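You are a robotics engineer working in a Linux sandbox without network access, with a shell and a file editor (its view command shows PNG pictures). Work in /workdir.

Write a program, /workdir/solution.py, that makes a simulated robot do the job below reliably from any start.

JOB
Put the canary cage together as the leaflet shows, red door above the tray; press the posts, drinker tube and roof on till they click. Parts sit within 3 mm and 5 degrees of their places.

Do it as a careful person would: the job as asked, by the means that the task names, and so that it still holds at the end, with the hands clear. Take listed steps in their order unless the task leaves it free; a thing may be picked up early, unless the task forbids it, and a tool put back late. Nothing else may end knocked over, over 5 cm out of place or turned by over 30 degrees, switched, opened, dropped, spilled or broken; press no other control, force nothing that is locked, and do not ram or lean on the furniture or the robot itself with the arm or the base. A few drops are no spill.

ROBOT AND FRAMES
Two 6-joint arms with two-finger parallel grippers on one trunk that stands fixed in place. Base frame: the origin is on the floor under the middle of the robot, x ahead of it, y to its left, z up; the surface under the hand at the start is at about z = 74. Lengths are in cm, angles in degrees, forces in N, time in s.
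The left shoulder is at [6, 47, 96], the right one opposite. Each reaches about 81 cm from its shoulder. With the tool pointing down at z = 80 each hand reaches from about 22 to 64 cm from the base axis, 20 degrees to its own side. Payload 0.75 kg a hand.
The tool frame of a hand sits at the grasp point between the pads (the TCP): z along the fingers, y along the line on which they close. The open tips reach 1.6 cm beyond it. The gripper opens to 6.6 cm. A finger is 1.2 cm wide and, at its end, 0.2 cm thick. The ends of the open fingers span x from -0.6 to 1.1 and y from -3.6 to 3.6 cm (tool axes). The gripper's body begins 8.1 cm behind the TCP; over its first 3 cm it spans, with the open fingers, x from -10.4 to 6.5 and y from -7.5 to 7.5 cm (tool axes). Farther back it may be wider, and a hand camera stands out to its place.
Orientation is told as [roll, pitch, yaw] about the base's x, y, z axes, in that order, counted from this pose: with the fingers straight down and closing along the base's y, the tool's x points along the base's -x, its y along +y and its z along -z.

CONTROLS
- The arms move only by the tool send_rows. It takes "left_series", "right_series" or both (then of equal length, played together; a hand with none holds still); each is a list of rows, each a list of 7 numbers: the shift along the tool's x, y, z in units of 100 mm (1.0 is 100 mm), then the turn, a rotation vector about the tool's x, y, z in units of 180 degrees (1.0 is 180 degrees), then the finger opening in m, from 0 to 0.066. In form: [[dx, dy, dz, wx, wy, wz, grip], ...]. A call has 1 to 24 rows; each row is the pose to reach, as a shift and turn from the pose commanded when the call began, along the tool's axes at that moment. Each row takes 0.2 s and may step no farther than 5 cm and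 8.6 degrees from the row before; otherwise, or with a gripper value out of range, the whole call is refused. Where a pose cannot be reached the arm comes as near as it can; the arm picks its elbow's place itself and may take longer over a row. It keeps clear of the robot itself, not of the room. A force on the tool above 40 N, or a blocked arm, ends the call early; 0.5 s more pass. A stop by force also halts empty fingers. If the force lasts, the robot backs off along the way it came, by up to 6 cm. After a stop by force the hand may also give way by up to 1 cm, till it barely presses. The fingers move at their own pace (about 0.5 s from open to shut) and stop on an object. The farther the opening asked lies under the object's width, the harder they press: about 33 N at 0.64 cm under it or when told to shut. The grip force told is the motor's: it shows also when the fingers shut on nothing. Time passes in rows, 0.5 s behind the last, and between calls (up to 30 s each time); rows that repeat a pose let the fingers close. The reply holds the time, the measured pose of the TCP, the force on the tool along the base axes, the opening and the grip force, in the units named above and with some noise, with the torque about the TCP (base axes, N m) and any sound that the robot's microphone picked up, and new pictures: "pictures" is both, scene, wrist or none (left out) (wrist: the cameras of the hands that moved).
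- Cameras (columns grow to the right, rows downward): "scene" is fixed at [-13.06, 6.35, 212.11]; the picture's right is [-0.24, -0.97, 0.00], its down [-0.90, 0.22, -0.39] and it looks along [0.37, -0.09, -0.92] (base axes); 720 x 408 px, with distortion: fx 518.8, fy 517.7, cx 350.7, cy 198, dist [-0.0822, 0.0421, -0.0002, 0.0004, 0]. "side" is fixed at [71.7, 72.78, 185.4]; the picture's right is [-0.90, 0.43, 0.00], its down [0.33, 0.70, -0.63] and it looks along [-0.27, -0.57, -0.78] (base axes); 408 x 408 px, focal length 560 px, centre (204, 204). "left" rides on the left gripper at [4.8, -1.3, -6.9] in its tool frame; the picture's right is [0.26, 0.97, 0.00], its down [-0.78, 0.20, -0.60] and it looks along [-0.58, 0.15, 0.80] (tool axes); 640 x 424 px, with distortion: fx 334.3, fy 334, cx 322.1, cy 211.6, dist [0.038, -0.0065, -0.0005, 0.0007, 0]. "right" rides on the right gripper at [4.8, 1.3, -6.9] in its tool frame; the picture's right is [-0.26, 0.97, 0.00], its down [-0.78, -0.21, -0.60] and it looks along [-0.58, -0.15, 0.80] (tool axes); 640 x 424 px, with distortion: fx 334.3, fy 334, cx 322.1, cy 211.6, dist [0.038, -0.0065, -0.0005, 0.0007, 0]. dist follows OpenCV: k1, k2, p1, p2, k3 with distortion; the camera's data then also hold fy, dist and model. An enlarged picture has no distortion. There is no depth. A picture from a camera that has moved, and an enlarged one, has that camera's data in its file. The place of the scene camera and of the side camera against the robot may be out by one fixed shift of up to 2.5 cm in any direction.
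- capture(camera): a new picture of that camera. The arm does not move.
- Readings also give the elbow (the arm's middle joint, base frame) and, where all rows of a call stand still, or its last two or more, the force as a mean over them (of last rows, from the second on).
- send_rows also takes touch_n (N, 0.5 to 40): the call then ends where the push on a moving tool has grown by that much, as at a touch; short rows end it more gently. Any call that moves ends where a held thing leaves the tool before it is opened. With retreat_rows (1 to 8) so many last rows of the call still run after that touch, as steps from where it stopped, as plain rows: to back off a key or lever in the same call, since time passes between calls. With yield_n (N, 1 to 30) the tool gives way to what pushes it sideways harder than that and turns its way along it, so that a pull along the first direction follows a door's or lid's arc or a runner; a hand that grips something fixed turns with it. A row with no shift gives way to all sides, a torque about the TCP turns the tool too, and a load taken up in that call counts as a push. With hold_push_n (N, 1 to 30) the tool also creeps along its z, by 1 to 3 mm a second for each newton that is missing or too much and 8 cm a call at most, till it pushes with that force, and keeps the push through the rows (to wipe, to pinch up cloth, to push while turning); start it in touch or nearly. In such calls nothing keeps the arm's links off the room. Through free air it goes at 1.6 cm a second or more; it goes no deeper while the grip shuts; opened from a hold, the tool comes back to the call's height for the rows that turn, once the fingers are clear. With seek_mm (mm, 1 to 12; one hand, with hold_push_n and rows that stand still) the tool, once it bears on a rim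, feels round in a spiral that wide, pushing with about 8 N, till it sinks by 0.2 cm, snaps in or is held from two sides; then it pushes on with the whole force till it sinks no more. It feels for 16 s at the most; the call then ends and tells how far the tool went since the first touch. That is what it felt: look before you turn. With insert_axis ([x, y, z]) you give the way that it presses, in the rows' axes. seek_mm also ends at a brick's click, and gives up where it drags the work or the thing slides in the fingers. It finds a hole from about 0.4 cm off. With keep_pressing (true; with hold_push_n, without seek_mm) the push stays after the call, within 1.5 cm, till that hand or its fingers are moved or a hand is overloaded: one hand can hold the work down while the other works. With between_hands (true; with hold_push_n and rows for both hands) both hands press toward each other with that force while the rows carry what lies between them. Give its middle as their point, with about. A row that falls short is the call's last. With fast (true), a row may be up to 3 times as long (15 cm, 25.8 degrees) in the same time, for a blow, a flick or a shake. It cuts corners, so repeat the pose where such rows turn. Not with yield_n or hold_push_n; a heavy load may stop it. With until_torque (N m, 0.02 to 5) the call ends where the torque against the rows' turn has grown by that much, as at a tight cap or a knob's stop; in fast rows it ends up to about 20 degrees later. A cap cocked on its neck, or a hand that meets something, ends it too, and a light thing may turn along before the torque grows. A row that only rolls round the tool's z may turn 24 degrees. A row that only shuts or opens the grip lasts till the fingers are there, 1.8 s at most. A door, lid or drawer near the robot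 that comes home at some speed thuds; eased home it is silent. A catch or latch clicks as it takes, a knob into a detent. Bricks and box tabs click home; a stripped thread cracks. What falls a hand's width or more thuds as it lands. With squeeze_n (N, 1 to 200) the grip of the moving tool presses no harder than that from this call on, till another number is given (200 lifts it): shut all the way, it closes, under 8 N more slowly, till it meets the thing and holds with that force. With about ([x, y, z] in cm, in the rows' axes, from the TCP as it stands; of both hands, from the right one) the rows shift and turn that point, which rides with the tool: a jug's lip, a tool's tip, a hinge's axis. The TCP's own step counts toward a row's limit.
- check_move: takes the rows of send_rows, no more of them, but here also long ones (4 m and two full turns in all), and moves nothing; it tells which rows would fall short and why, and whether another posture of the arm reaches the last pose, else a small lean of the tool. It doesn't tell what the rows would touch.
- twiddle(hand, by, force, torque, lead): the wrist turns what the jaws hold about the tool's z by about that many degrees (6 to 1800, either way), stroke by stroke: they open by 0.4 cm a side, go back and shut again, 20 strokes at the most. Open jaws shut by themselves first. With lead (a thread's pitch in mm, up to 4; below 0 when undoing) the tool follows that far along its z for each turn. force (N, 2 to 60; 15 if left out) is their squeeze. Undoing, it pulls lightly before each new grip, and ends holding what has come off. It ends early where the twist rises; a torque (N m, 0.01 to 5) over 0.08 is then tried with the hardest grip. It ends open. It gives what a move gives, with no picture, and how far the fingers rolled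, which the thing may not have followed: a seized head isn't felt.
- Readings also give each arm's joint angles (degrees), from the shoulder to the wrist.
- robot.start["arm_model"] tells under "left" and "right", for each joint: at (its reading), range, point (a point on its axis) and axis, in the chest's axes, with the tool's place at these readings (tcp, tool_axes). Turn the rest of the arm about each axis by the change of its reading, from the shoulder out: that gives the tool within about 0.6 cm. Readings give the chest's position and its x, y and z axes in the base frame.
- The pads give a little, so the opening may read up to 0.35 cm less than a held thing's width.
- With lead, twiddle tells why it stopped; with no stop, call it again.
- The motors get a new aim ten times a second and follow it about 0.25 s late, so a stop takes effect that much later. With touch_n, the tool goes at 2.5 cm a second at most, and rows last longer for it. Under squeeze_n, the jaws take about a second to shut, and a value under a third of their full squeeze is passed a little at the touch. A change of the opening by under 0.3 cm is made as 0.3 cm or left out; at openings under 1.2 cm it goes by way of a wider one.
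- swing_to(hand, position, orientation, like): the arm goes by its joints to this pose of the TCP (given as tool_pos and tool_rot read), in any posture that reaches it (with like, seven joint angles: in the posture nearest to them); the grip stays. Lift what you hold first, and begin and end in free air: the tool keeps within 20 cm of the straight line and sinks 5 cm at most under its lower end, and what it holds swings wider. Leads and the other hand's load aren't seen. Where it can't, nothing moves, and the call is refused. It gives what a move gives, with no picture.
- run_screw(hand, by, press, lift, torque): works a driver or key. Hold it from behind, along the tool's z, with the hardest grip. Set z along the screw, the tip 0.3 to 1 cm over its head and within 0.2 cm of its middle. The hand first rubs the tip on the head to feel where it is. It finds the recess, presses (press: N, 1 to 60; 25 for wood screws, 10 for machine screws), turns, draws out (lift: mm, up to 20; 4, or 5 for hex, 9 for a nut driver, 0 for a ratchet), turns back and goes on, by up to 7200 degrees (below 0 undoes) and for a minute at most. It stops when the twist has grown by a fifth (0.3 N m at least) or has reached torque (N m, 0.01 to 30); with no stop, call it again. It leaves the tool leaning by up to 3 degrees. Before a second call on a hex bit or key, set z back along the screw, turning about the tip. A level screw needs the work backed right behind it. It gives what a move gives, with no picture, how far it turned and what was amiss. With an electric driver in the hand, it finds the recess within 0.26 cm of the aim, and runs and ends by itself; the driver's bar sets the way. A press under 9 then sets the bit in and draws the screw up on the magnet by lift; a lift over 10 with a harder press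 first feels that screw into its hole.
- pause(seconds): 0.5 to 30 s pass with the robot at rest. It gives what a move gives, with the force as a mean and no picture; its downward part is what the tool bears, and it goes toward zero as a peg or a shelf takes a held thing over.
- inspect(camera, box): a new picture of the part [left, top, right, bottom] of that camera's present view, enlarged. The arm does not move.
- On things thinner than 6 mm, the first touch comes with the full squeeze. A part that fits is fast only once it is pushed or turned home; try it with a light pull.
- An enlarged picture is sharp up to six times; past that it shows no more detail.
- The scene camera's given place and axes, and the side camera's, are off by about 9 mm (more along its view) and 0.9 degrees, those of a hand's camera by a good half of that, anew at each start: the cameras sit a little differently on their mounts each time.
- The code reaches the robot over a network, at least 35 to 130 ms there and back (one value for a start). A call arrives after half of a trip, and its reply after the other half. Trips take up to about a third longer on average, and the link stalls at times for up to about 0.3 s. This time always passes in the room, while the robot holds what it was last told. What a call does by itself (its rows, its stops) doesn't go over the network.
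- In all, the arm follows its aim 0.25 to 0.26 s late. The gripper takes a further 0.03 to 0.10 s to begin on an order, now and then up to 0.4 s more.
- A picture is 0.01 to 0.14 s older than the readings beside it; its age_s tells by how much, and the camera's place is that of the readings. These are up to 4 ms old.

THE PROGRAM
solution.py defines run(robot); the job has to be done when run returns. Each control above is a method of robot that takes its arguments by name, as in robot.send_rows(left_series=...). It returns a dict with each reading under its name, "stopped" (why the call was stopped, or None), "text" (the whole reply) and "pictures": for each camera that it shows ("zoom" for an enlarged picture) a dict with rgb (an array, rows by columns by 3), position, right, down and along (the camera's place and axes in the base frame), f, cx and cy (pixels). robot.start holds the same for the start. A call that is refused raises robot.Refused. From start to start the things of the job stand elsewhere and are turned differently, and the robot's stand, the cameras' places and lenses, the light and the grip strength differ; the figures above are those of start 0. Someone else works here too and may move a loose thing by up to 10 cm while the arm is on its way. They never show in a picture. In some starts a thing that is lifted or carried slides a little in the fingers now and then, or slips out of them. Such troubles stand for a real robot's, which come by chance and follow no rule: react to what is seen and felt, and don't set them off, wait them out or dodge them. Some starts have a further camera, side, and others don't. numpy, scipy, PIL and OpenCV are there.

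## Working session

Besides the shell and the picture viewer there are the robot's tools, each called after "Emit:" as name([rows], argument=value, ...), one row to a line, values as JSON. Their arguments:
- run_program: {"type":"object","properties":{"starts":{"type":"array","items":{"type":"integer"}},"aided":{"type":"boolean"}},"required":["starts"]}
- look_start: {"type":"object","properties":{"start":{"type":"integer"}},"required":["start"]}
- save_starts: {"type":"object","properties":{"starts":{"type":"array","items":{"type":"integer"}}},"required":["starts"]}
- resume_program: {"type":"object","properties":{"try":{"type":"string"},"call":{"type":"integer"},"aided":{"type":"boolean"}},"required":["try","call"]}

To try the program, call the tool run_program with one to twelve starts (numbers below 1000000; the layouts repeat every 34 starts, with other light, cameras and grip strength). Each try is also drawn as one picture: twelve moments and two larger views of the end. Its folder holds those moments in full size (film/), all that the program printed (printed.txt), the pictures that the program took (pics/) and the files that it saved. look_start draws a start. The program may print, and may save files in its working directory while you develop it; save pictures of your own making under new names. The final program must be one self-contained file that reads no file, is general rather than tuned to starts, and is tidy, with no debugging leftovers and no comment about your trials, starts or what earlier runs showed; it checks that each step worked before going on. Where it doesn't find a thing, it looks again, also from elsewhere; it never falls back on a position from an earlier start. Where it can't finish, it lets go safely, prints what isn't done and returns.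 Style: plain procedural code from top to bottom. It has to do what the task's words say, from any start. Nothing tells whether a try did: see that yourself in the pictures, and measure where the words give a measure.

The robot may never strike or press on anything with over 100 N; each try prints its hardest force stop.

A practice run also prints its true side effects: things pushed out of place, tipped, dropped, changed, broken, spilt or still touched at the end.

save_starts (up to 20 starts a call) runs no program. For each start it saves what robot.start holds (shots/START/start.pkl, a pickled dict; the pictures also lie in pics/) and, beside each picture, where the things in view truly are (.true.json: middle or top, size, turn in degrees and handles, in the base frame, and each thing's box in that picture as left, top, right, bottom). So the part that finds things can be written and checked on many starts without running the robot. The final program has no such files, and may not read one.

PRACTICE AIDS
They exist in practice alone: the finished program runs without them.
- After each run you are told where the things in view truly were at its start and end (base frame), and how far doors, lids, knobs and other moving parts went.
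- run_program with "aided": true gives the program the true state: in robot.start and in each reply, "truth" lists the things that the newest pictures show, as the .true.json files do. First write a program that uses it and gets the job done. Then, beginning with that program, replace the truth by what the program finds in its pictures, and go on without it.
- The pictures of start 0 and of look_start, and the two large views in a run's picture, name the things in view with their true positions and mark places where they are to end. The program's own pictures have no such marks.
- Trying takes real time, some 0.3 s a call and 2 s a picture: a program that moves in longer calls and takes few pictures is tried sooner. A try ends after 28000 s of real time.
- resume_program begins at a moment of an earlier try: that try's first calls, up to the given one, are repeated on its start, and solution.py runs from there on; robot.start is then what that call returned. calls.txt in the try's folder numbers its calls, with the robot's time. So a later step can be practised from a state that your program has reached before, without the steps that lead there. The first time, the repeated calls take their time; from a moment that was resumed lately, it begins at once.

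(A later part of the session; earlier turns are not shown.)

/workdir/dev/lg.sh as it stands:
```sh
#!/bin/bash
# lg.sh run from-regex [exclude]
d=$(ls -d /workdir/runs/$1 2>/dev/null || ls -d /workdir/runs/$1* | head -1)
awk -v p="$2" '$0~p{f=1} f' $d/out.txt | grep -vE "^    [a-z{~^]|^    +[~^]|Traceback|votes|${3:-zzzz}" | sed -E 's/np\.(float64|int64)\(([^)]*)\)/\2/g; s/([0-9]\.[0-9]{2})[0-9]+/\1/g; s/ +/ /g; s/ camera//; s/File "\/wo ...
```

```bash
cd /workdir/dev; cat src/k_sites.py src/m_run.py
```

```text
# ---------------------------------------------------------------- where the cage is built

SMALL = ("cuttlebone", "foot", "tube", "feeder 1", "feeder 2")
FLOOR_PLAN = surface_points([box((-11.4, 11.4), (-7.4, 7.4), (0, 1), GREEN)], 1.5)
ROOM_FOR = {"grille": FLOOR_PLAN, "tray": np.vstack([FLOOR_PLAN, surface_points([box((-9, 9), (-24.5, -7.4), (0, 1), GREEN)], 1.5)])}


def plan_of(name):
    """A thing, with all that is on it, as seen from above."""
    return cKDTree(np.vstack([apply(pose_of(kin), things[kin]["shape"]["cloud"]) for kin in family_of(name) if things[kin]["shape"]])[:, :2])


def on_table(points):
    return state.table[tuple(cells_of(points).T)].min() > 0.5


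def movable():
    """The small parts on the table that a hand can get at."""
    return [name for name in loose(SMALL) if any(holds_on(hand, name) for hand in HANDS)]


def site_for_cage():
    """The pose, door towards the robot, at which both arms reach best and least has to be moved out of the way."""
    options, small = [], movable()
    clouds = {name: plan_of(name) for name in loose(things) if name not in ("base", "grille", "tray")}
    for x, y, yaw in itertools.product(range(32, 43, 2), range(-6, 7, 2), (-100, -90, -80)):
        pose = shift(x, y, TABLE) @ turn("z", yaw)
        floor = apply(pose, FLOOR_PLAN)
        cost = ((x - 35) / 3.5) ** 2 + ((y + 1) / 4) ** 2 + ((yaw + 90) / 15) ** 2 + 100 * (not on_table(floor))
        for name, cloud in clouds.items():
            near = cloud.query(floor[:, :2])[0].min()
            if name in small:
                cost += (2.5 if name == "cuttlebone" else 0.7) * (near < 7)
            else:
                cost += 3 * max((3 if name == "post rack" else 2.5) - near, 0) ** 2
        options.append((cost, len(options), pose))
    return min(options)[2]


@lru_cache(maxsize=None)
def push_tools():
    """Poses of the tool in which the foremost corner of the shut fingers, along y, lies at the origin."""
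    tools = [turn("z", aside) @ turn("x", tilt) @ DOWN @ turn("z", spin) @ shift(-0.14, 0, -1.6)
             for aside in (-30, 0, 30) for tilt in (0, 20, 30, 40, 60) for spin in (0, 90, 180, 270)]
    tips = [point for point in hand_shape(0.0)["corners"] if point[2] > 1]
    return np.array([shift(y=-apply(tool, tips)[:, 1].max()) @ tool for tool in tools])


def pushes(base, spots):
    """Ways for shut fingers to push along the base's y axis, with their leading corner passing through some spots."""
    return np.array([base @ shift(*spot) for spot in spots]) @ push_tools()[:, None]


def tray_pushes(base, out):
    return pushes(base, [(0, -11 - out, 4.5), (0, -11 - out, 0.9), (0, -9.1, 0.9)])


def best_push(name, ways):
    """The cost, the hand and the way of the best push on a part."""
    best = np.inf, None, None
    for hand in HANDS:
        costs, room = way_strain(hand, ways), {**close_room(hand, ways[0, 1, :3, 3], name), "tight": 0}
        for k in np.argsort(costs):
            if costs[k] < best[0] and (cost := costs[k] + way_cost(hand, ways[k], 0.0, room)) < best[0]:
                best = cost, hand, ways[k]
    return best


def seating_cost(name, holds):
    """What it costs at the least to bring a part to its seat with one of the holds that each hand has on it."""
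    routes = pose_of("base") @ routes_to(name, SEATS[name][0])
    return min([np.inf] + [found[0] for hand in HANDS for found in seatings(hand, name, routes, holds[hand])])


def cost_at(pose, name, holds):
    """What it would cost to put the grille or the tray in, with the base at a pose."""
    things["base"]["pose"] = pose
    cost = best_push(name, tray_pushes(pose, 8.2))[0] if name == "tray" else 0
    direct = seating_cost(name, holds) if cost < np.inf else 0
    return cost + (direct if direct < 7 else min(direct, 7 + seating_cost(name, dict.fromkeys(HANDS, grasps_of(name)))))


def site_for(name):
    """The pose of the base at which the grille or the tray goes in with least ado, if possible with room to spare."""
    now, small, holds = pose_of("base"), movable(), {hand: holds_on(hand, name) for hand in HANDS}
    options = []
    for pose in [now] + [shift(x, y, TABLE) @ turn("z", yaw) for x, y, yaw in
                         itertools.product(range(30, 49, 3), range(-18, 13, 3), range(120, 271, 15))]:
        cost = 0 if pose is now else 2 + gap(now, pose)[0] / 20 + gap(now, pose)[1] / 200 + abs(wrap(yaw_of(pose) + 90)) / 200
        if name == "tray":
            cost += min(way_strain(hand, tray_pushes(pose, 8.2)).min() for hand in HANDS)
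        if (name != "tray" or on_table(apply(pose, [(0, -13, 0)]))) and (pose is now or on_table(apply(pose, FLOOR_PLAN))):
            options.append((cost, len(options), pose))
    clouds = {other: plan_of(other) for other in loose(things) if other != "base"}
    best, kept = (np.inf, None), {other: thing.copy() for other, thing in things.items()}
    for cost, _, pose in sorted(options):
        if cost > best[0] - 0.5:
            break
        floor, near = ({other: cloud.query(apply(pose, points)[:, :2])[0].min() for other, cloud in clouds.items()}
                       for points in (FLOOR_PLAN, ROOM_FOR[name]))
        if pose is not now and floor.get(name, 9) < 1.5 or any(near[other] < 1.5 for other in clouds if other not in (name, *small)):
            continue
        for other in small:
            if near[other] < 3:
                cost += 2.5 if other == "cuttlebone" else 0.5
                forget(other)
        more = cost_at(pose, name, holds)
        if cost + more < best[0] and pose is not now:
            more = min(cost_at(shift(-1) @ pose, name, holds), more + 6)
        best = min(best, (cost + more, pose), key=lambda option: option[0])
        for other, thing in kept.items():
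            things[other].update(thing)
    log("site cost", name, best[0])
    if best[1] is None:
        raise Trouble(f"there is no room to put the {name} in")
    return best[1]


def make_room(points, wide):
    """Sets aside the small parts that stand near some points."""
    for name in movable():
        if plan_of(name).query(points[:, :2])[0].min() < wide:
            set_aside(name)


def clear_around(name):
    """Helps the arms to get at a part on the table: small parts near it are set aside, or else the part itself."""
    around = apply(pose_of(name), SHAPES[kind_of(name)]["cloud"])
    near = [other for other in movable() if other != name and plan_of(other).query(around[:, :2])[0].min() < 5]
    state.keep_free = np.vstack([state.keep_free, around])
    for other in near or {name} & set(SMALL):
        set_aside(other)


def move_base(site, within):
    if np.greater(gap(site, pose_of("base")), (within, 4 * within)).any():
        hand, _ = fetch("base", routes_to("base", site), None)
        put_down(hand, "base", site)


# ---------------------------------------------------------------- bringing the panels within reach

def rack_along(pivot, angle):
    """The poses through which the panel rack goes as it swings about a point on its long axis."""
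    steps = np.linspace(0, angle, int(abs(angle) / 4) + 2)
    return np.array([pose_of("panel rack") @ shift(pivot) @ turn("z", step) @ shift(-pivot) for step in steps])


def rack_handle(pivot, angle):
    """The best hold by which to swing the rack: (cost, hand, the end panel farther from the pivot, grasp, width)."""
    name = "end panel 1" if pivot > 0 else "end panel 2"
    way = rack_along(pivot, angle) @ things[name]["pose"]
    options = [(cost + way_strain(hand, way @ grasp), hand, name, grasp, width) for hand in HANDS
               if things[name]["parent"] == "panel rack" for cost, grasp, width in holds_on(hand, name)]
    return min(options, key=lambda option: option[0], default=(np.inf,))


def swing_rack(pivot, angle):
    """Drags the rack round by an end panel, which stays in its slot."""
    rack, floor = things["panel rack"], np.vstack([apply(pose, SHAPES["panel rack"]["cloud"]) for pose in rack_along(pivot, angle)])
    state.keep_free = np.vstack([state.keep_free, floor])
    make_room(floor, 1.5)
    for _ in range(4):
        cost, *handle = rack_handle(pivot, angle)
        if cost < np.inf and take_hold(*handle):
            break
    else:
        raise Trouble("the panel rack can't be moved")
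    hand, name = handle[:2]
    way, tool = rack_along(pivot, angle), inv(pose_of("panel rack")) @ pose_of(hand)
    put_thing(name, "panel rack", tool @ things[name]["pose"], spread((0.8, 0.05, 0.04), (2, 0.2, 0.3)))
    arms[hand]["holds"] = None
    follow(hand, list(np.linspace(*solve_joints(hand, way[:2] @ tool), 3)[1:]) + list(solve_joints(hand, way[2:] @ tool)), False)
    rack["pose"] = way[-1]
    loosen("panel rack", (0.8, 0.6, 0), (0, 0, 4))
    let_go(hand, name)
    measure(["panel rack", *left_in("panel rack")], "base", [centre_of(name), centre_of("panel rack")], 17, 0.25, [hand])


def bring_rack_near(name):
    """Swings the rack, no farther than it takes, if a panel in it is out of easy reach."""
    rack = things["panel rack"]
    others = [plan_of(other) for other in loose(things) if other != "panel rack" and other not in SMALL]
    now, best = rack["pose"], (np.inf, 0, 0)
    for pivot, angle in [(0, 0)] + [(s * pivot, s * angle) for angle in range(8, 45, 6) for pivot in (10, 7, 14) for s in (1, -1)]:
        cost = (1.5 + abs(angle) / 12 + abs(abs(pivot) - 10) / 6) * bool(angle)
        if cost < best[0]:
            rack["pose"] = goal = rack_along(pivot, angle)[-1]
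            cost += seating_cost(name, {hand: holds_on(hand, name) for hand in HANDS})
            rack["pose"] = now
            if angle and cost < best[0]:
                near = min(cloud.query(apply(goal, SHAPES["panel rack"]["cloud"])[:, :2])[0].min() for cloud in others)
                cost += 3 * max(2 - near, 0) + 0.3 * rack_handle(pivot, angle)[0]
            best = min(best, (cost, pivot, angle))
    log("rack", best)
    if best[2]:
        state.rack_home = state.rack_home or (now, best[1])
        swing_rack(*best[1:])


def put_rack_back():
    """Swings the rack back to about where it stood."""
    for part in (0.9, 0.65, 0.45) if state.rack_home else ():
        home, pivot = state.rack_home
        angle = part * wrap(yaw_of(home) - yaw_of(pose_of("panel rack")))
        log("rack back", gap(home, pose_of("panel rack")))
        if np.greater(gap(home, pose_of("panel rack")), (3.2, 20)).any() and rack_handle(pivot, angle)[0] < 3:
            swing_rack(pivot, angle)


# ---------------------------------------------------------------- the job

def get_ready():
    for hand in HANDS:
        take_aim(hand)
        run_path(hand, [raised(joints_now(hand), 15), rest_angles(hand)])
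    missing = survey()
    for hand in HANDS:
        calibrate(hand)
        park(hand)
    for name in missing:
        find(name)
    state.site = site_for_cage()
    state.keep_free = apply(state.site, FLOOR_PLAN)


def stand_for(name):
    """Moves the base, if need be, to where the grille or the tray can be put in."""
    site = site_for(name)
    log("site", name, site[:3, 3], yaw_of(site), "moved", gap(site, pose_of("base")), "cage site", state.site[:3, 3])
    needed = apply(site, ROOM_FOR[name])
    state.keep_free = np.vstack([needed, apply(state.site, FLOOR_PLAN)])
    if name == "tray" or gap(site, pose_of("base"))[0] > 0:
        make_room(needed, 3)
    move_base(site, 0.7)


def bring_over(name, hand):
    """Puts a part down on an arm's own side, with its front towards that arm."""
    spots = bare_spots(name)
    spots = spots[np.argsort(norm(spots - (30, 0.65 * SHOULDER[hand][1], TABLE), axis=1))[:5]]
    poses = [shift(*spot) @ turn("z", np.degrees(np.arctan2(*(spot - SHOULDER[hand])[1::-1])) - 90) for spot in spots]
    hand, route = fetch(name, np.array([[lift_of(name, pose), pose] for pose in poses]), None)
    put_down(hand, name, route[-1])


def stand_for_cage():
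    """Moves the base to its site. While it is still low, each arm gets a feeder within its reach."""
    site = site_for_cage()
    state.keep_free = np.vstack([apply(pose, FLOOR_PLAN) for pose in (site, pose_of("base"))])
    make_room(apply(site, FLOOR_PLAN), 7)
    move_base(site, 1.5)
    state.keep_free = apply(pose_of("base"), FLOOR_PLAN)
    for hand in HANDS:
        name = min(("feeder 1", "feeder 2"), key=lambda name: norm(centre_of(name) - SHOULDER[hand]))
        if norm(centre_of(name) - SHOULDER[hand]) > 55:
            bring_over(name, hand)
    close_tray()


def fitting_cost(name, seat):
    routes = pose_of("base") @ routes_to(kind_of(name), seat)
    plan = plan_for(name, routes, np.inf if kind_of(name) == "post" else 9.0)
    return min(plan["cost"], 60) + 0.001 * norm(centre_of(name) - routes[0, -1, :3, 3])


def choose(kind):
    """The next part of a kind, and its seat: the farthest free seat comes first, with the part that suits it best."""
    names = [name for name in things if kind_of(name) == kind and name not in state.seated]
    taken = [pose[:3, 3] for name, pose in state.seated.items() if kind_of(name) == kind]
    seats = [seat for seat in SEATS[kind] if all(norm(seat[:3, 3] - place) > 3 for place in taken)]
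    spots = (pose_of("base") @ np.array(seats))[:, :3, 3]
    seat = seats[np.argmax(spots[:, 0] + 0.2 * norm(spots - centre_of(names[0]), axis=1))]
    return min(names, key=lambda name: fitting_cost(name, seat)) if len(names) > 1 else names[0], seat


def fit_next(kind):
    """Fits one more part of a kind; after a mishap, it is the same part for the same seat."""
    name, seat = state.task = state.task or choose(kind)
    if kind in ("grille", "tray") and things[name]["parent"] is None:
        stand_for(name)
    if things[name]["parent"] == "perch rack":
        glance("scene", "perch rack", wary=True)
    if kind in ("clip panel", "door panel") and things[name]["parent"] == "panel rack":
        bring_rack_near(name)
    fit(name, seat)


def check_table():
    """Looks from above whether the loose things still are where they were, and seeks those that are not."""
    astray = []
    for y in (-35, 20):
        pic = take_picture("scene", (42, y, TABLE), 32)
        names = [name for name in loose(things) if name not in RACKED and (centre_of(name)[1] < -8) == (y < 0)]
        astray += [name for name in names if sight(pic, name, 0.35) is False]
    for name in astray:
        if glance("scene", name, 0.35) is False:
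            draw_back()
            if glance("scene", name, 0.35) is False:
                forget(name)
    for name, thing in things.items():
        if thing["shape"] is None and thing["parent"] is None and "camera" not in name:
            find(name)


def recover(trouble):
    """After a mishap: gives up what has fallen for lost, doubts what did not show, and frees the empty hands."""
    for hand, arm in arms.items():
        arm["needs"] = []
        if has_lost(hand):
            name, arm["holds"] = arm["holds"], None
            lose(name)
    for hand, arm in arms.items():
        if arm["holds"] is None:
            if clearance(hand, joints_now(hand), room_for(hand)) < 1:
                slide(hand, shift(z=2) @ pose_of(hand) @ shift(z=-3), free=False)
            park(hand)
    if isinstance(trouble, Astray):
        unsettle(trouble.args[0])
        state.faint.add(trouble.args[0])
    if isinstance(trouble, OutOfReach) and trouble.args[0] in loose(things):
        forget(trouble.args[0])
        state.fallen.discard(trouble.args[0])


def finish():
    close_tray()
    for hand in HANDS:
        park(hand, 60)


STEPS = ["ready", "grille", "tray", "tray home", "cage site", *["post"] * 4, "clip panel", "door panel", "rack",
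         "end panel", "end panel", "perch", "perch", "cuttlebone", "foot", "feeder", "feeder", "tube", "roof", "finish"]
CHORES = {"ready": get_ready, "tray home": close_tray, "cage site": stand_for_cage,
          "rack": put_rack_back, "finish": finish}


def do_step(step):
    """Does a step of the job, and tries it again after a mishap."""
    trouble, state.task, state.faint = None, None, set()
    for attempt in range(5):
        try:
            if trouble:
                print(f"{step}: {trouble}; trying again")
                recover(trouble)
            if trouble and step != "ready" or step not in ("ready", "tray home", "rack", "finish"):
                check_table()
            if isinstance(trouble, OutOfReach) or step in ("grille", "tray") and attempt == 2:
                empty_hands()
            if isinstance(trouble, OutOfReach) and trouble.args[0] in loose(things):
                clear_around(trouble.args[0])
            return CHORES[step]() if step in CHORES else fit_next(step)
        except (Trouble, state.robot.Refused) as error:
            trouble = error
            checkpoint("trouble")
    raise trouble


def give_up():
    """Puts down what the hands hold, and draws them back."""
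    for hand in HANDS:
        try:
            empty_hands()
            park(hand, 60)
        except (Trouble, state.robot.Refused) as trouble:
            print(f"The {hand} hand stays where it is: {trouble}")


def run(robot):
    begin(robot)
    for done, step in enumerate(STEPS):
        try:
            do_step(step)
        except Exception as trouble:
            give_up()
            print(f"Stopped: {trouble}. Not done: {', '.join(STEPS[done:])}")
            return
    print("The cage is put together.")
```

```bash
cd /workdir/dev; cat src/i_plan.py
```

```text
# ---------------------------------------------------------------- where the parts go, and how they can be held

CLIP_SEAT, DOOR_SEAT = shift(0, 6, 4.6) @ turn("z", 180), shift(0, -6, 4.6)
SEATS = {"grille": [shift(z=2.6)], "tray": [shift(0, -2.4, 0.34)], "clip panel": [CLIP_SEAT], "door panel": [DOOR_SEAT],
         "post": [shift(x, y, 4.6) for x in (-10, 10) for y in (-6, 6)],
         "end panel": [shift(10 * s, 0, 4.6) @ turn("z", 90 * s) for s in (-1, 1)],
         "perch": [shift(x, 0, 11.6) for x in (-4.5, 4.5)], "cuttlebone": [CLIP_SEAT @ shift(0, 0.8, 8.2)],
         "foot": [DOOR_SEAT @ shift(7.17, -1.85, 2.1)], "tube": [shift(z=3.4)],
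         "feeder": [shift(11.45 * s, 0, 5.9) @ turn("z", 90 * s) for s in (-1, 1)], "roof": [shift(z=18.7)]}
HOMES = {"cuttlebone": ("perch rack", shift(0, -10, 4.1) @ turn("z", 90)),
         **{name: ("panel rack", pose) for name, pose in RACKED["panel rack"].items()}}

# The ways by which a part may come to its seat, as poses against the seat; it is let go at the last.
PANEL_WAY = [[shift(z=16.2), shift(z=8), shift()]]
LEANING = shift(z=-3.5) @ turn("x", -8) @ shift(z=3.5)
CORNERED = [shift(8.9 - inset, 5.1 - inset, z) @ turn("y", 5) @ turn("x", -8.5) @ shift(-8.9, -5.1)
            for inset, z in ((0.8, 3.4), (0.52, 2.7), (-0.6, 0.05))]
WAYS = {"base": [[shift(z=2.5), shift()]], "post": [[shift(z=3.2), shift()]], "roof": [[shift(z=3), shift()]],
        "grille": [[turn("z", flip) @ step @ turn("z", flip) for step in (*CORNERED, shift())] for flip in (0, 180)],
        "tray": [[shift(0, -14, 2), shift(0, -13.2, 0.1), shift(y=-8.2)]],
        "clip panel": PANEL_WAY, "door panel": PANEL_WAY, "end panel": PANEL_WAY,
        "perch": [[shift(z=9.5) @ turn("z", a), shift(z=3.5) @ turn("z", a), shift(z=2.5), shift(z=0.4)] for a in (-32, 32)],
        "cuttlebone": [[shift(0, 2.5, 10.5) @ LEANING, shift(0, 1, 3.5) @ LEANING, shift(z=3) @ LEANING, shift(z=0.9) @ LEANING]],
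        "foot": [[shift(0, -3.5, 1.5), shift(z=1.5), shift()]], "feeder": [[shift(0, -2.3, 1.7), shift(z=1.7), shift()]],
        "tube": [[shift(0, -0.8, 3), shift(z=1.5), shift()]]}
TIGHT = 0.12


def twins_of(kind):
    """The turns that leave a part as it is."""
    if kind == "perch":
        return [turn("z", flip) @ turn("y", roll) for flip in (0, 180) for roll in range(-45, 46, 15)]
    step = {"post": 90, "tube": 15, "grille": 180, "roof": 180, "end panel": 180, "cuttlebone": 180}.get(kind, 360)
    return [turn("z", angle) for angle in range(0, 360, step)]


def pinches(point, yaw, width, most, cost=0.0, pose=np.eye(4), backs=(0.3, 0.9)):
    """Grasps on a point that close along the y axis turned by yaw, from above or tilted by up to most degrees."""
    return [(pose @ shift(*point) @ turn("z", yaw) @ DOWN @ turn("y", tilt) @ turn("z", flip) @ shift(-0.15, 0, -back),
             width, cost + 0.5 * back + 0.004 * abs(tilt))
            for tilt in range(-most, most + 1, 15) for flip in (0, 180) for back in backs]


def all_pinches(kind):
    if kind == "base":
        return sum([pinches((x, 6.3 * s, 4.2), 0, 2.2, 30, 0.2 * abs(x), backs=(0.7,)) for s in (-1, 1) for x in (-5, 0, 5)]
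                   + [pinches((10.2 * s, 0, 4.2), 90, 2.4, 30, 1.5, backs=(0.7,)) for s in (-1, 1)], [])
    if kind == "tray":
        return pinches((0, -6.45, 1), 90, 2.4, 75) + sum([pinches((8.15 * s, y, 0.8), 90, 0.3, 60, 1 - 0.2 * y, backs=(1.1,)) for s in (-1, 1) for y in (-1.5, 0.5)], []) \
            + pinches((0, -5.1, 1.3), 0, 0.6, 45, 1, shift(2.8)) + pinches((0, -5.1, 1.3), 0, 0.6, 45, 1, shift(-2.8))
    if kind == "post":
        return sum([pinches((0, 0, z), yaw, 2.5 if yaw % 90 else 1.8, 105, 0.05 * z + 3 * bool(yaw % 90), backs=(0.2,))
                    for z in (4, 7, 10, 12.6) for yaw in (0, 45, 90, 135)], []) \
            + sum([pinches((0, y, 0), 90, 1.8, 15, 4, turn("z", yaw) @ turn("x", 90), (1.1,)) for y in (4, 8) for yaw in range(0, 360, 90)], [])
    if "panel" in kind:
        half = 5.5 if kind == "end panel" else 9.5
        return sum([pinches((x, 0, 13.3), 0, 0.4, 75, 0.35 * abs(x) + 0.3, backs=(-0.6, 0.3)) for x in np.linspace(2 - half, half - 2, 5)], [])
    if kind == "perch":
        return sum([pinches((0, y, 0), 90, 1.2, 60, 0.3 * abs(y), turn("y", roll)) for y in (-2, 0, 2) for roll in range(-30, 31, 15)], []) \
            + sum([pinches((0, y, 0), 90, 1.2, 0, 4 + 0.3 * abs(y), backs=(1.2,)) for y in (-2, 0, 2)], [])
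    if kind == "cuttlebone":
        return sum([pinches((0, 0, z), 90, 3.1, 105, 0.2 * z) + pinches((0, 0, z), 0, 1, 105, 0.2 * z) for z in (0.5, 1.8)], []) \
            + sum([pinches((0, 0, 0), 90, 3.1, 0, 4, shift(z=-1.2) @ turn("x", side), (1.27,)) for side in (-90, 90)], [])
    if kind == "foot":
        return sum([pinches((0, 0, 2), yaw, 3, 90, abs(yaw - 90) / 30, backs=(0.5, 1.05)) for yaw in range(0, 180, 10)], []) \
            + pinches((0, 1.15, 2.9), 0, 5.3, 90, 5, backs=(1.1, 1.5))
    if kind == "feeder":
        return sum([pinches((0, -0.4, z), 90, 4.4, 90, 0.1 * z) for z in (2, 3)], []) + pinches((0, -1.87, 3.3), 0, 0.25, 60, 1) \
            + sum([pinches((2.07 * s, -0.4, 3.3), 90, 0.25, 45, 1.5) for s in (-1, 1)], []) \
            + pinches((0, -0.4, 1.3), 0, 3.2, 105, 5, backs=(0.6,))
    if kind == "tube":
        return sum([pinches((0, 0, 3.6), yaw, 2.78, 120, backs=(0.5, 1.0)) for yaw in range(0, 180, 15)], [])
    return pinches((0, 0, 1.4), 90, 0.56, 75) if kind == "grille" else pinches((0, 0, 6.25), 0, 1.26, 75)


def hand_gap(pose, width, points):
    """The least gap (cm, up to 1) between points and a hand at a pose; the body is given a wider berth."""
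    shape = hand_shape(round(width, 1))
    local = points_near(shape, pose, points, 1.5)
    return min(1.0, (outside(shape, local).min(1) - BERTH).min()) if len(local) else 1.0


@lru_cache(maxsize=None)
def grasps_of(kind):
    """The holds on a part: each is a cost, the tool's pose in the part's frame and the width between the pads."""
    return [(cost, pose, width) for pose, width, cost in all_pinches(kind)
            if min(hand_gap(pose, width + more, SHAPES[kind]["fine"]) for more in (0.3, 1.2)) > 0]


def close_room(hand, spot, name, planned=False):
    """What is in the way of an arm that moves a part, with closely set points near spot. The other arm will make room."""
    without = family_of(name)
    clouds = [apply(pose_of(other), thing["shape"]["fine"]) for other, thing in things.items()
              if thing["shape"] and other not in without and norm(pose_of(other)[:3, 3] - spot) < 45]
    if holder_of(name) == OTHER[hand] and not planned:
        clouds.append(apply(pose_of(OTHER[hand]), hand_shape(round(arms[OTHER[hand]]["width"], 1))["fine"]))
    fine = np.vstack([*clouds, state.clutter])
    return {**room_for(hand, without, alone=True), "fine": np.asfortranarray(fine[norm(fine - spot, axis=1) < 34]), "known": {},
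            "load": SHAPES[kind_of(name)]["corners"], "tight": -0.1 if holder_of(name) == hand else TIGHT}


def way_cost(hand, poses, width, room):
    """What it costs in closeness to things that the arm stands at these poses of its tool; infinite where it can't."""
    least = 1.0
    for pose in poses:
        key = round(width, 1), np.round(pose * 50).astype(int).tobytes()
        if key not in room["known"]:
            tips = apply(pose, hand_shape(round(width, 1))["corners"][:16])
            free = min(floor_gap(tips), hand_gap(pose, width, room["fine"]))
            q = joints_for(hand, pose) if free > room["tight"] else None
            room["known"][key] = -1 if q is None else min(free, clearance(hand, q, room, width, fingers=False) - 0.7)
        least = min(least, room["known"][key])
        if least <= room["tight"]:
            return np.inf
    return 4 * max(0.6 - least, 0)


def way_strain(hand, poses):
    """The worst strain along poses of the tool (the last axis but two runs along the way)."""
    q = solve_joints(hand, poses)
    jump = np.abs(np.diff(q, axis=-2)).max((-1, -2))
    return np.where(jump < 70, strain(hand, q).max(-1), np.inf)


def way_off(hand, tool, width, room):
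    """The best place for an open hand to come from to a grasp, or go to after it, with its cost."""
    offs = [tool @ shift(z=-4.5), shift(z=3.5) @ tool @ shift(z=-1.5), shift(z=5) @ tool]
    costs = []
    for off in offs:
        costs.append(0.7 * len(costs) + way_cost(hand, [blend(tool, off, 0.5), off], width, room)
                     + 0.3 * way_strain(hand, np.array([tool, off])))
        if costs[-1] < 1:
            break
    return min(costs), offs[int(np.argmin(costs))]


def lift_of(name, pose):
    """Where a part goes first when it is taken up: straight up, and out from under the deck."""
    kind = kind_of(name)
    under = DECK_EDGE + 1.5 - apply(pose, SHAPES[kind]["corners"])[:, 0].min()
    if ("panel" in kind or kind == "post") and pose[2, 2] > 0.9:
        return pose @ shift(z=3.2)
    return shift(max(under, 0), 0, 2 if under > 0 else 3.5 if kind == "cuttlebone" else 2.5) @ pose


def stop_cost(hand, name, pose, grasp, width, room):
    """What it costs to take a part up, or put it down, at a pose."""
    cost = way_cost(hand, [pose @ grasp], width + 1.2, room)
    cost += cost < np.inf and way_cost(hand, [lift_of(name, pose) @ grasp], width, room)
    return cost + (cost < np.inf and way_off(hand, pose @ grasp, width + 1.2, room)[0])


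def route_cost(hand, route, grasp, width, room):
    if floor_gap(apply(route[0], room["load"])) < 0.5:
        return np.inf
    cost = way_cost(hand, [route[-1] @ grasp], width + 0.7, room)
    cost += cost < np.inf and way_cost(hand, route[:-1] @ grasp, width, room)
    return cost + (cost < np.inf and way_off(hand, route[-1] @ grasp, width + 0.7, room)[0])


def holds_on(hand, name):
    """The grasps that a hand has or can get on a part where it is, each as (cost, pose in the part's frame, width)."""
    parent, pose = things[name]["parent"], pose_of(name)
    if parent in HANDS:
        return [(0.0, inv(things[name]["pose"]), arms[hand]["span"])] if parent == hand else []
    costs, poses, widths = (np.array(column) for column in zip(*grasps_of(kind_of(name))))
    costs = costs + way_strain(hand, np.stack([pose @ poses, lift_of(name, pose) @ poses], 1))
    room = close_room(hand, pose[:3, 3], name)
    holds = [(costs[k] + stop_cost(hand, name, pose, poses[k], widths[k], room), poses[k], widths[k])
             for k in np.nonzero(costs < np.inf)[0]]
    return sorted([hold for hold in holds if hold[0] < np.inf], key=lambda hold: hold[0])


def routes_to(kind, seat, ways=None):
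    """For each way to a seat and each twin of the part, the part's poses along it."""
    return np.array([[seat @ step @ twin for step in way] for way in ways or WAYS[kind] for twin in twins_of(kind)])


def seatings(hand, name, routes, holds, count=1):
    """The best pairs of a hold and a route (in the room's frame), each as (cost, hold, number of the route).

    Routes that leave the part upright are liked better."""
    if not holds:
        return []
    table = way_strain(hand, routes[:, None] @ np.array([hold[1] for hold in holds])[:, None]) + [hold[0] for hold in holds]
    table += 4 * (routes[:, -1:, 2, 2] < 0.98)
    room, found = close_room(hand, routes[0, -1, :3, 3], name, True), {}
    for r, k in zip(*np.unravel_index(np.argsort(table, axis=None), table.shape)):
        bound = sorted(option[0] for option in found.values())[count - 1] if len(found) >= count else np.inf
        if table[r, k] >= bound:
            break
        cost = table[r, k] + route_cost(hand, routes[r], *holds[k][1:], room)
        if cost < found.get(k, [np.inf])[0]:
            found[k] = cost, holds[k], r
    return sorted(found.values(), key=lambda option: option[0])[:count]


def bare_spots(name):
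    """Points on the table that are clear of all things but this one, and of the room that has to stay free."""
    spots = PLAN[55:140:5, 55:350:5].reshape(-1, 3)
    near = room_for(None, family_of(name), alone=True)["tree"].query(spots)[0]
    near = np.minimum(near, cKDTree(state.keep_free).query(spots)[0] - 4)
    size = radius_of(SHAPES[kind_of(name)])
    return spots[(near > size + 2) & (state.table[tuple(cells_of(spots).T)] > 0.7 * size + 2)]


def stops_for(name, aloft):
    """Poses in which a part can wait for a new grasp: on the table, or in the air between the hands."""
    kind, now = kind_of(name), pose_of(name)
    if aloft:
        leans = [turn("x", a) for a in (-30, 0, 30)] + [turn("y", a) for a in (-45, 45)] + [turn("x", 90), turn("y", 90)]
        spots, poses = [(x, y, z) for x in (28, 38) for y in (-10, 0, 10) for z in (102, 108)], leans
        poses = [pose @ shift(*-middle_of(SHAPES[kind])) for pose in poses]
    else:
        spots = bare_spots(name)
        spots = spots[spots[:, 0] > DECK_EDGE + 13] if kind == "cuttlebone" else spots
        spots = some_of(spots[np.argsort(norm(spots - (35, 0, TABLE), axis=1))], 45)
        if kind == "feeder" and set(state.seated) == {"grille", "tray"}:
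            spots += list(apply(pose_of("grille"), [(x, 0, 0.3) for x in (-4.5, 4.5)]))
        rests = rests_of(kind) if kind == "cuttlebone" else rests_of(kind)[:1]
        poses = [max([rest @ twin for rest in rests for twin in twins_of(kind)], key=lambda pose: pose[2, :3] @ now[2, :3])]
    return np.array([shift(*spot) @ turn("z", yaw) @ pose for spot in spots for yaw in range(0, 360, 20) for pose in poses]).reshape(-1, 4, 4)


def hands_apart(old, new):
    """For two lists of holds on one part: the gaps (cm, up to 1) between the two hands, both a little open."""
    clouds = [apply(pose, hand_shape(round(width + 1.2, 1))["fine"]) for _, pose, width in new]
    return np.array([[hand_gap(pose, width + 0.8, cloud) for cloud in clouds] for _, pose, width in old])


def pass_cost(stop, giver, old, taker, new, name, rooms):
    """What it costs to pass a part from one grasp to another at a stop."""
    cost, spot = 0.0, stop[:3, 3].round(-1)
    for hand, (_, grasp, width), (_, facing, span) in ((giver, old, new), (taker, new, old)):
        if (hand, *spot) not in rooms:
            rooms[(hand, *spot)] = close_room(hand, spot, name, True)
        room = rooms[(hand, *spot)]
        if stop[2, 3] < TABLE + 10:
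            cost += stop_cost(hand, name, stop, grasp, width, room)
        else:
            q, load = solve_joints(hand, stop @ grasp), apply(inv(grasp), SHAPES[kind_of(name)]["cloud"])
            bodies = arm_bodies(OTHER[hand], solve_joints(OTHER[hand], stop @ facing), span + 0.8)
            limbs = np.vstack([apply(pose, shape["cloud"]) for shape, pose in bodies[1:]])
            if not clearance(hand, q, {**room, "points": np.vstack([room["points"], limbs])}, width, load) > 2.5:
                return np.inf
            room = {**room, "known": {}, "fine": np.vstack([room["fine"], apply(bodies[0][1], bodies[0][0]["fine"])])}
            cost += way_off(hand, stop @ grasp, width + 1.0, room)[0]
        if cost == np.inf:
            break
    return cost


def some_of(items, count):
    """The first third of so many items, and the rest spread over what remains."""
    rest = range(count // 3, len(items))
    return list(items[:count // 3]) + [items[k] for k in rest[::len(rest) // (count - count // 3) + 1]]


def plan_relay(name, holds, routes, aloft, choice=None):
    """The best stop between a hold that a hand can get and one that suits the routes; without routes, any of a choice will do."""
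    stops, rooms, options = stops_for(name, aloft), {}, []
    if not len(stops) or not any(holds.values()):
        return {"cost": np.inf}

    def usable(some):
        return [hold for hold in some if apply(stops[0] @ hold[1], hand_shape(round(hold[2] + 1.2, 1))["corners"])[:, 2].min() > TABLE + TIGHT]

    def table(hand, some):
        tools = stops[:, None] @ np.array([hold[1] for hold in some])
        after = tools @ shift(z=-4.5) if aloft else shift(z=3) @ tools
        upward = np.maximum(tools[..., 2, 2] + 0.1, 0)
        return way_strain(hand, np.stack([tools, after], 2)) + 6 * upward + [hold[0] for hold in some]

    every = usable(sorted(choice or grasps_of(kind_of(name)), key=lambda hold: hold[0]))
    olds = {hand: some_of(usable(holds[hand]), 75) for hand in HANDS}
    news = {hand: some_of(every if routes is None else [(cost, *hold[1:]) for cost, hold, _ in seatings(hand, name, routes, every, 90)], 75)
            for hand in HANDS}
    tables = [{hand: table(hand, some[hand]) for hand in HANDS if some[hand]} for some in (olds, news)]
    far = norm(stops[:, :3, 3] - pose_of(name)[:3, 3], axis=1)[:, None] / 40
    for giver, taker in itertools.product(*tables):
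        a, b = tables[0][giver], tables[1][taker]
        if aloft and giver != taker:
            apart = hands_apart(olds[giver], news[taker])
            i, j = np.nonzero(apart > 0.5)
            total = a[:, i] + b[:, j] + far + 4 * (1 - apart[i, j])
            options += [(total[s, k], s, giver, i[k], taker, j[k]) for s in range(len(stops)) for k in np.argsort(total[s])[:2]]
        elif not aloft:
            options += [(a[s, i] + b[s, j] + far[s, 0], s, giver, i, taker, j)
                        for s in range(len(stops)) for i in np.argsort(a[s])[:2] for j in np.argsort(b[s])[:2]]
    best = {"cost": np.inf}
    for cost, s, giver, i, taker, j in sorted(options)[:1500]:
        if cost + 2.3 >= best["cost"]:
            break
        cost += 2 + pass_cost(stops[s], giver, olds[giver][i], taker, news[taker][j], name, rooms)
        if cost < best["cost"]:
            best = {"cost": cost, "hand": giver, "hold": olds[giver][i], "stop": stops[s], "new hold": news[taker][j]}
    return best


def plan_return(name, holds, routes):
    """Plans to lend a part to the hand that can't seat it, so that the other can take it back with a better grasp."""
    for hand in HANDS:
        wanted = [option[1] for option in seatings(hand, name, routes, grasps_of(kind_of(name)), 90)]
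        if wanted and holds[hand]:
            lent = some_of(grasps_of(kind_of(name)), 150)
            lent = [hold for hold, apart in zip(lent, hands_apart(lent, wanted)) if (apart > 0.8).sum() > 2]
            plan = plan_relay(name, {hand: holds[hand], OTHER[hand]: []}, None, True, lent)
            return {**plan, "cost": plan["cost"] + 15}
    return {"cost": np.inf}


def plan_for(name, routes, direct):
    """How a part gets along one of the routes: straight away, or, if that costs too much, by way of a stop for a new grasp."""
    holds = {hand: holds_on(hand, name) for hand in HANDS}
    plans = [{"cost": cost, "hand": hand, "hold": hold, "route": r} for hand in HANDS if routes is not None
             for cost, hold, r in seatings(hand, name, routes, holds[hand])] + [{"cost": np.inf}]
    slender = kind_of(name) in ("post", "perch") or "panel" in name or name == "cuttlebone" and routes is not None
    if not slender and all(plan["cost"] > direct for plan in plans):
        plans.append(plan_relay(name, holds, routes, False))
    if name != "base" and routes is not None and all(plan["cost"] > direct for plan in plans):
        plans.append(plan_relay(name, holds, routes, True))
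    if slender and routes is not None and all(plan["cost"] == np.inf for plan in plans):
        plans.append(plan_return(name, holds, routes))
    return min(plans, key=lambda plan: plan["cost"])
```

```bash
cd /workdir/dev; cat src/j_hands.py; ./lg.sh 038_start149 "STEP 2" "sight" | head -40
```

```text
# ---------------------------------------------------------------- taking up, passing on and putting down

def centre_of(name):
    return apply(pose_of(name), middle_of(SHAPES[kind_of(name)]))


def size_of(name):
    return radius_of(SHAPES[kind_of(name)]) + 1.5


def glance(camera, name, least=0.45, wary=False):
    return sight(take_picture(camera, centre_of(name), size_of(name)), name, least, wary=wary)


def go_to(hand, pose):
    q = joints_for(hand, pose)
    if q is None:
        raise Trouble(f"a place is out of the {hand} arm's reach")
    travel(hand, q)


def find_again(name, hand):
    """Seeks a thing that doesn't show: from where the hand stands, and else all over the table.

    If it turns up in its old place, it only shows faintly from here, and less is asked of the next looks."""
    rack = things[name]["parent"]
    sought = rack if rack in RACKED and not glance(hand, rack) else name
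    before = pose_of(name)
    forget(sought)
    if not spot([take_picture(hand)], sought, pose_of(sought)[:3, 3], 13):
        find(sought)
    if gap(before, pose_of(name))[0] < 1.5:
        state.faint.add(name)


def approach(hand, name, grasp, width):
    """Brings the open hand before a part and makes sure of where that is. False if the plan no longer fits."""
    pose, room = pose_of(name), close_room(hand, centre_of(name), name)
    opening = next((w for w in (width + 2.2, width + 1.7) if w < 6.6 and way_cost(hand, [pose @ grasp], w, room) < 1), width + 1.2)
    off = inv(pose) @ way_off(hand, pose @ grasp, opening, room)[1]
    far = blend(grasp, off, 1.8)
    reserve(hand, pose @ np.array([far, grasp]))
    arms[hand]["grip"] = min(opening, 6.6)
    go_to(hand, pose @ (far if way_cost(hand, [pose @ far], opening, room) < 1 else off))
    seen = glance(hand, name)
    if gap(pose, pose_of(name))[1] > 30:
        return False, off
    if not seen:
        unsettle(name)
    spots = [(pose_of(name) @ grasp)[:3, 3]]
    axes = np.diag([0.7, 1, 0.7]) @ (pose_of(name) @ grasp)[:3, :3].T
    slide(hand, pose_of(name) @ off)
    movers = [OTHER[hand]] if arms[OTHER[hand]]["holds"] is None else []
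    looks = measure([name], hand, spots, size_of(name), 0.16, movers, axes, 3)[name]
    seen = any(looks) or seen and glance(hand, name, 0.3) is not False
    if not seen and holder_of(name) is None:
        find_again(name, hand)
    elif not seen:
        raise Astray(name)
    room = close_room(hand, centre_of(name), name)
    return gap(pose, pose_of(name))[0] < 1.5 and gap(pose, pose_of(name))[1] < 12 and seen \
        and way_cost(hand, [pose_of(name) @ grasp], width + 1.0, {**room, "tight": 0}) < np.inf, off


def grip(hand, name, grasp, width):
    """Shuts the fingers on a part; their pads centre it and turn it to their faces."""
    off = untwist(inv(pose_of(hand)) @ pose_of(name) @ grasp)
    set_grip(hand, 0, 2)
    log("grip", hand, name, "width %.2f of %.2f" % (arms[hand]["width"], width), "off", off * [1, 1, 1, 57, 57, 57])
    if not max(width - 0.6, 0.35 * width) < arms[hand]["width"] < width + 0.45:
        set_grip(hand, width + 1.2)
        return False
    cov = spread((0.15, 0.06, 0.15), (0.7, 2, 0.7), grasp) + spread(0, (0, 0, 4 * (name in ("foot", "cuttlebone"))))
    put_thing(name, hand, twist(off * [1, 0, 1, 0, 1, 0]) @ inv(grasp), cov)
    arms[hand].update(holds=name, span=width)
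    return True


def let_go(hand, name):
    """Opens the fingers and draws the hand back from a part."""
    arm, room = arms[hand], {**close_room(hand, pose_of(hand)[:3, 3], name), "tight": -0.3}
    opening = next((w for w in (arm["span"] + 1.6, arm["span"] + 1.1) if way_cost(hand, [pose_of(hand)], w, room) < 1), arm["span"] + 0.7)
    set_grip(hand, opening, 2)
    arm["holds"] = None
    slide(hand, way_off(hand, pose_of(hand), opening, room)[1], 1.2, free=False)
    arm["needs"] = []


def take_hold(hand, name, grasp, width):
    """Grips a part where it is. False if that has to be planned anew."""
    ready, off = approach(hand, name, grasp, width)
    if not ready:
        return False
    settle(hand, pose_of(name) @ off, 0.25)
    slide(hand, pose_of(name) @ grasp, 1.2)
    settle(hand, pose_of(name) @ grasp, 0.15, tries=2)
    if grip(hand, name, grasp, width):
        return True
    slide(hand, pose_of(name) @ off)
    unsettle(name)
    return False


def pick(hand, name, grasp, width):
    """Takes a part up, or from the other hand. False if that has to be planned anew."""
    giver = things[name]["parent"]
    if not take_hold(hand, name, grasp, width):
        return False
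    if giver in HANDS:
        let_go(giver, name)
    else:
        if giver in things:
            loosen(giver, (0.1, 0.1, 0), (0, 0, 0.4))
        slide(hand, lift_of(name, pose_of(name)) @ inv(things[name]["pose"]), 1.0, free=False)
    arms[hand]["needs"] = []
    glance(hand, name)
    return True


def put_down(hand, name, pose):
    """Sets the held part on the table, or on the grille."""
    back = inv(things[name]["pose"])
    reserve(hand, [lift_of(name, pose) @ back, pose @ back])
    go_to(hand, lift_of(name, pose) @ back)
    slide(hand, shift(z=0.6) @ pose @ back)
    slide(hand, shift(z=-0.25) @ pose @ back, 0.3, free=False)
    rest = max(rests_of(kind_of(name)), key=lambda rest: rest[2, :3] @ pose[2, :3])
    put_thing(name, None, shift(*(pose_of(name) - pose)[:2, 3]) @ pose, spread((0.4, 0.4, 0.04), (0.15, 0.15, 3), inv(rest)))
    let_go(hand, name)
    on_grille = apply(pose, SHAPES[kind_of(name)]["corners"])[:, 2].min() > TABLE + 1
    if glance(hand, name) is False and not on_grille and not glance("scene", name):
        find_again(name, hand)


def fetch(name, routes, against="base"):
    """Gets a part into a hand so that it can go along one of the routes, and gives the hand and that route.

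    Without routes, the part is only set aside."""
    stops = 0
    for _ in range(9):
        plan = plan_for(name, None if routes is None else pose_of(against) @ routes,
                        9.0 + 8 * stops + 3 * (holder_of(name) is not None))
        log("plan", name, {k: np.round(v[:3, 3], 1) if k == "stop" else round(float(v[0]), 1) if "hold" in k else v for k, v in plan.items()})
        if plan["cost"] == np.inf:
            raise OutOfReach(name)
        hand = plan["hand"]
        if holder_of(name) != hand:
            pick(hand, name, *plan["hold"][1:])
        elif "stop" not in plan:
            return hand, routes[plan["route"]]
        elif plan["stop"][2, 3] < TABLE + 10:
            put_down(hand, name, plan["stop"])
            if routes is None:
                return None
            stops += 1
        else:
            park(OTHER[hand])
            go_to(hand, plan["stop"] @ plan["hold"][1])
            stops += pick(OTHER[hand], name, *plan["new hold"][1:])
    raise Trouble(f"the {kind_of(name)} could not be taken up")


def lay_down(hand):
    """Lowers what a hand holds, just as it is, over a bare spot of the table and lets go of it there."""
    name, load = arms[hand]["holds"], load_of(hand)
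    low = apply(DOWN, np.vstack([load, hand_shape(6.6)["corners"]]))[:, 2].min()
    for spot in sorted(bare_spots(name), key=lambda spot: norm(spot - (35, 0.6 * SHOULDER[hand][1], TABLE))):
        tool = shift(*spot + (0, 0, 0.1 - low)) @ DOWN
        if way_cost(hand, [tool, shift(z=4) @ tool], 6.6, close_room(hand, spot, name)) < 1:
            go_to(hand, shift(z=4) @ tool)
            slide(hand, tool, 0.5, free=False)
            lose(name)
            return let_go(hand, name)
    raise Trouble(f"there is no room to put the {kind_of(name)} down")


def empty_hands():
    for hand in HANDS:
        if arms[hand]["holds"] and not has_lost(hand):
            try:
                set_aside(arms[hand]["holds"])
            except OutOfReach:
                lay_down(hand)
 126.1 STEP 2 tray
 126.1 site cost tray 7.41
 126.1 site tray [30. -3. 74.] 150.0 moved (2.55, 95.01) cage site [34. -2. 74.]
 126.1 plan foot {'cost': 3.31, 'hand': 'left', 'hold': 0.3, 'stop': array([31.6, 46.9, 74. ]), 'new hold': 0.3}
 147.9 measure foot doubt 0.19 {'foot': [True]}
 147.9 settle left 0.16
 150.7 settle left 0.10
 151.9 grip left foot width 2.85 of 3.00 off [ 0.07 0.05 -0.05 -0.31 0.25 0.04]
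 153.1 plan foot {'cost': 3.00, 'hand': 'left', 'hold': 0.0, 'stop': array([27.6, 46.9, 74. ]), 'new hold': 0.3}
 163.0 plan tube {'cost': 5.80, 'hand': 'left', 'hold': 0.9, 'stop': array([39. , 50.5, 75.4]), 'new hold': 0.6}
 172.7 measure tube doubt 0.15 {'tube': []}
 172.7 settle left 0.12
 174.4 settle left 0.14
 176.1 grip left tube width 2.61 of 2.78 off [ 0.02 -0.07 -0.12 -0.06 -0.09 -0.16]
 177.4 plan tube {'cost': inf}
 177.4 == checkpoint trouble cpu 74
tray: the arms can't bring the tube to its place; trying again
 181.8 plan tube {'cost': 4.94, 'hand': 'left', 'hold': 0.0, 'stop': array([39. , 50.5, 75.4]), 'new hold': 0.6}
 192.9 plan foot {'cost': inf}
 192.9 == checkpoint trouble cpu 78
tray: the arms can't bring the foot to its place; trying again
 205.2 spot scene foot [0.73]
 205.2 plan tube {'cost': inf}
 205.2 == checkpoint trouble cpu 83
tray: the arms can't bring the tube to its place; trying again
 223.0 spot scene tube [0.86]
 223.0 plan foot {'cost': inf}
 223.0 == checkpoint trouble cpu 89
tray: the arms can't bring the foot to its place; trying again
 241.8 spot scene foot [0.74]
 241.8 plan tube {'cost': inf}
 241.8 == checkpoint trouble cpu 95
 dv.py", line 143, in dev_run
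 m_run.py", line 148, in do_step
 m_run.py", line 143, in do_step
 k_sites.py", line 134, in clear_around
 l_seat.py", line 320, in set_aside
 j_hands.py", line 147, in fetch
dv.OutOfReach: the arms can't bring the tube to its place
```

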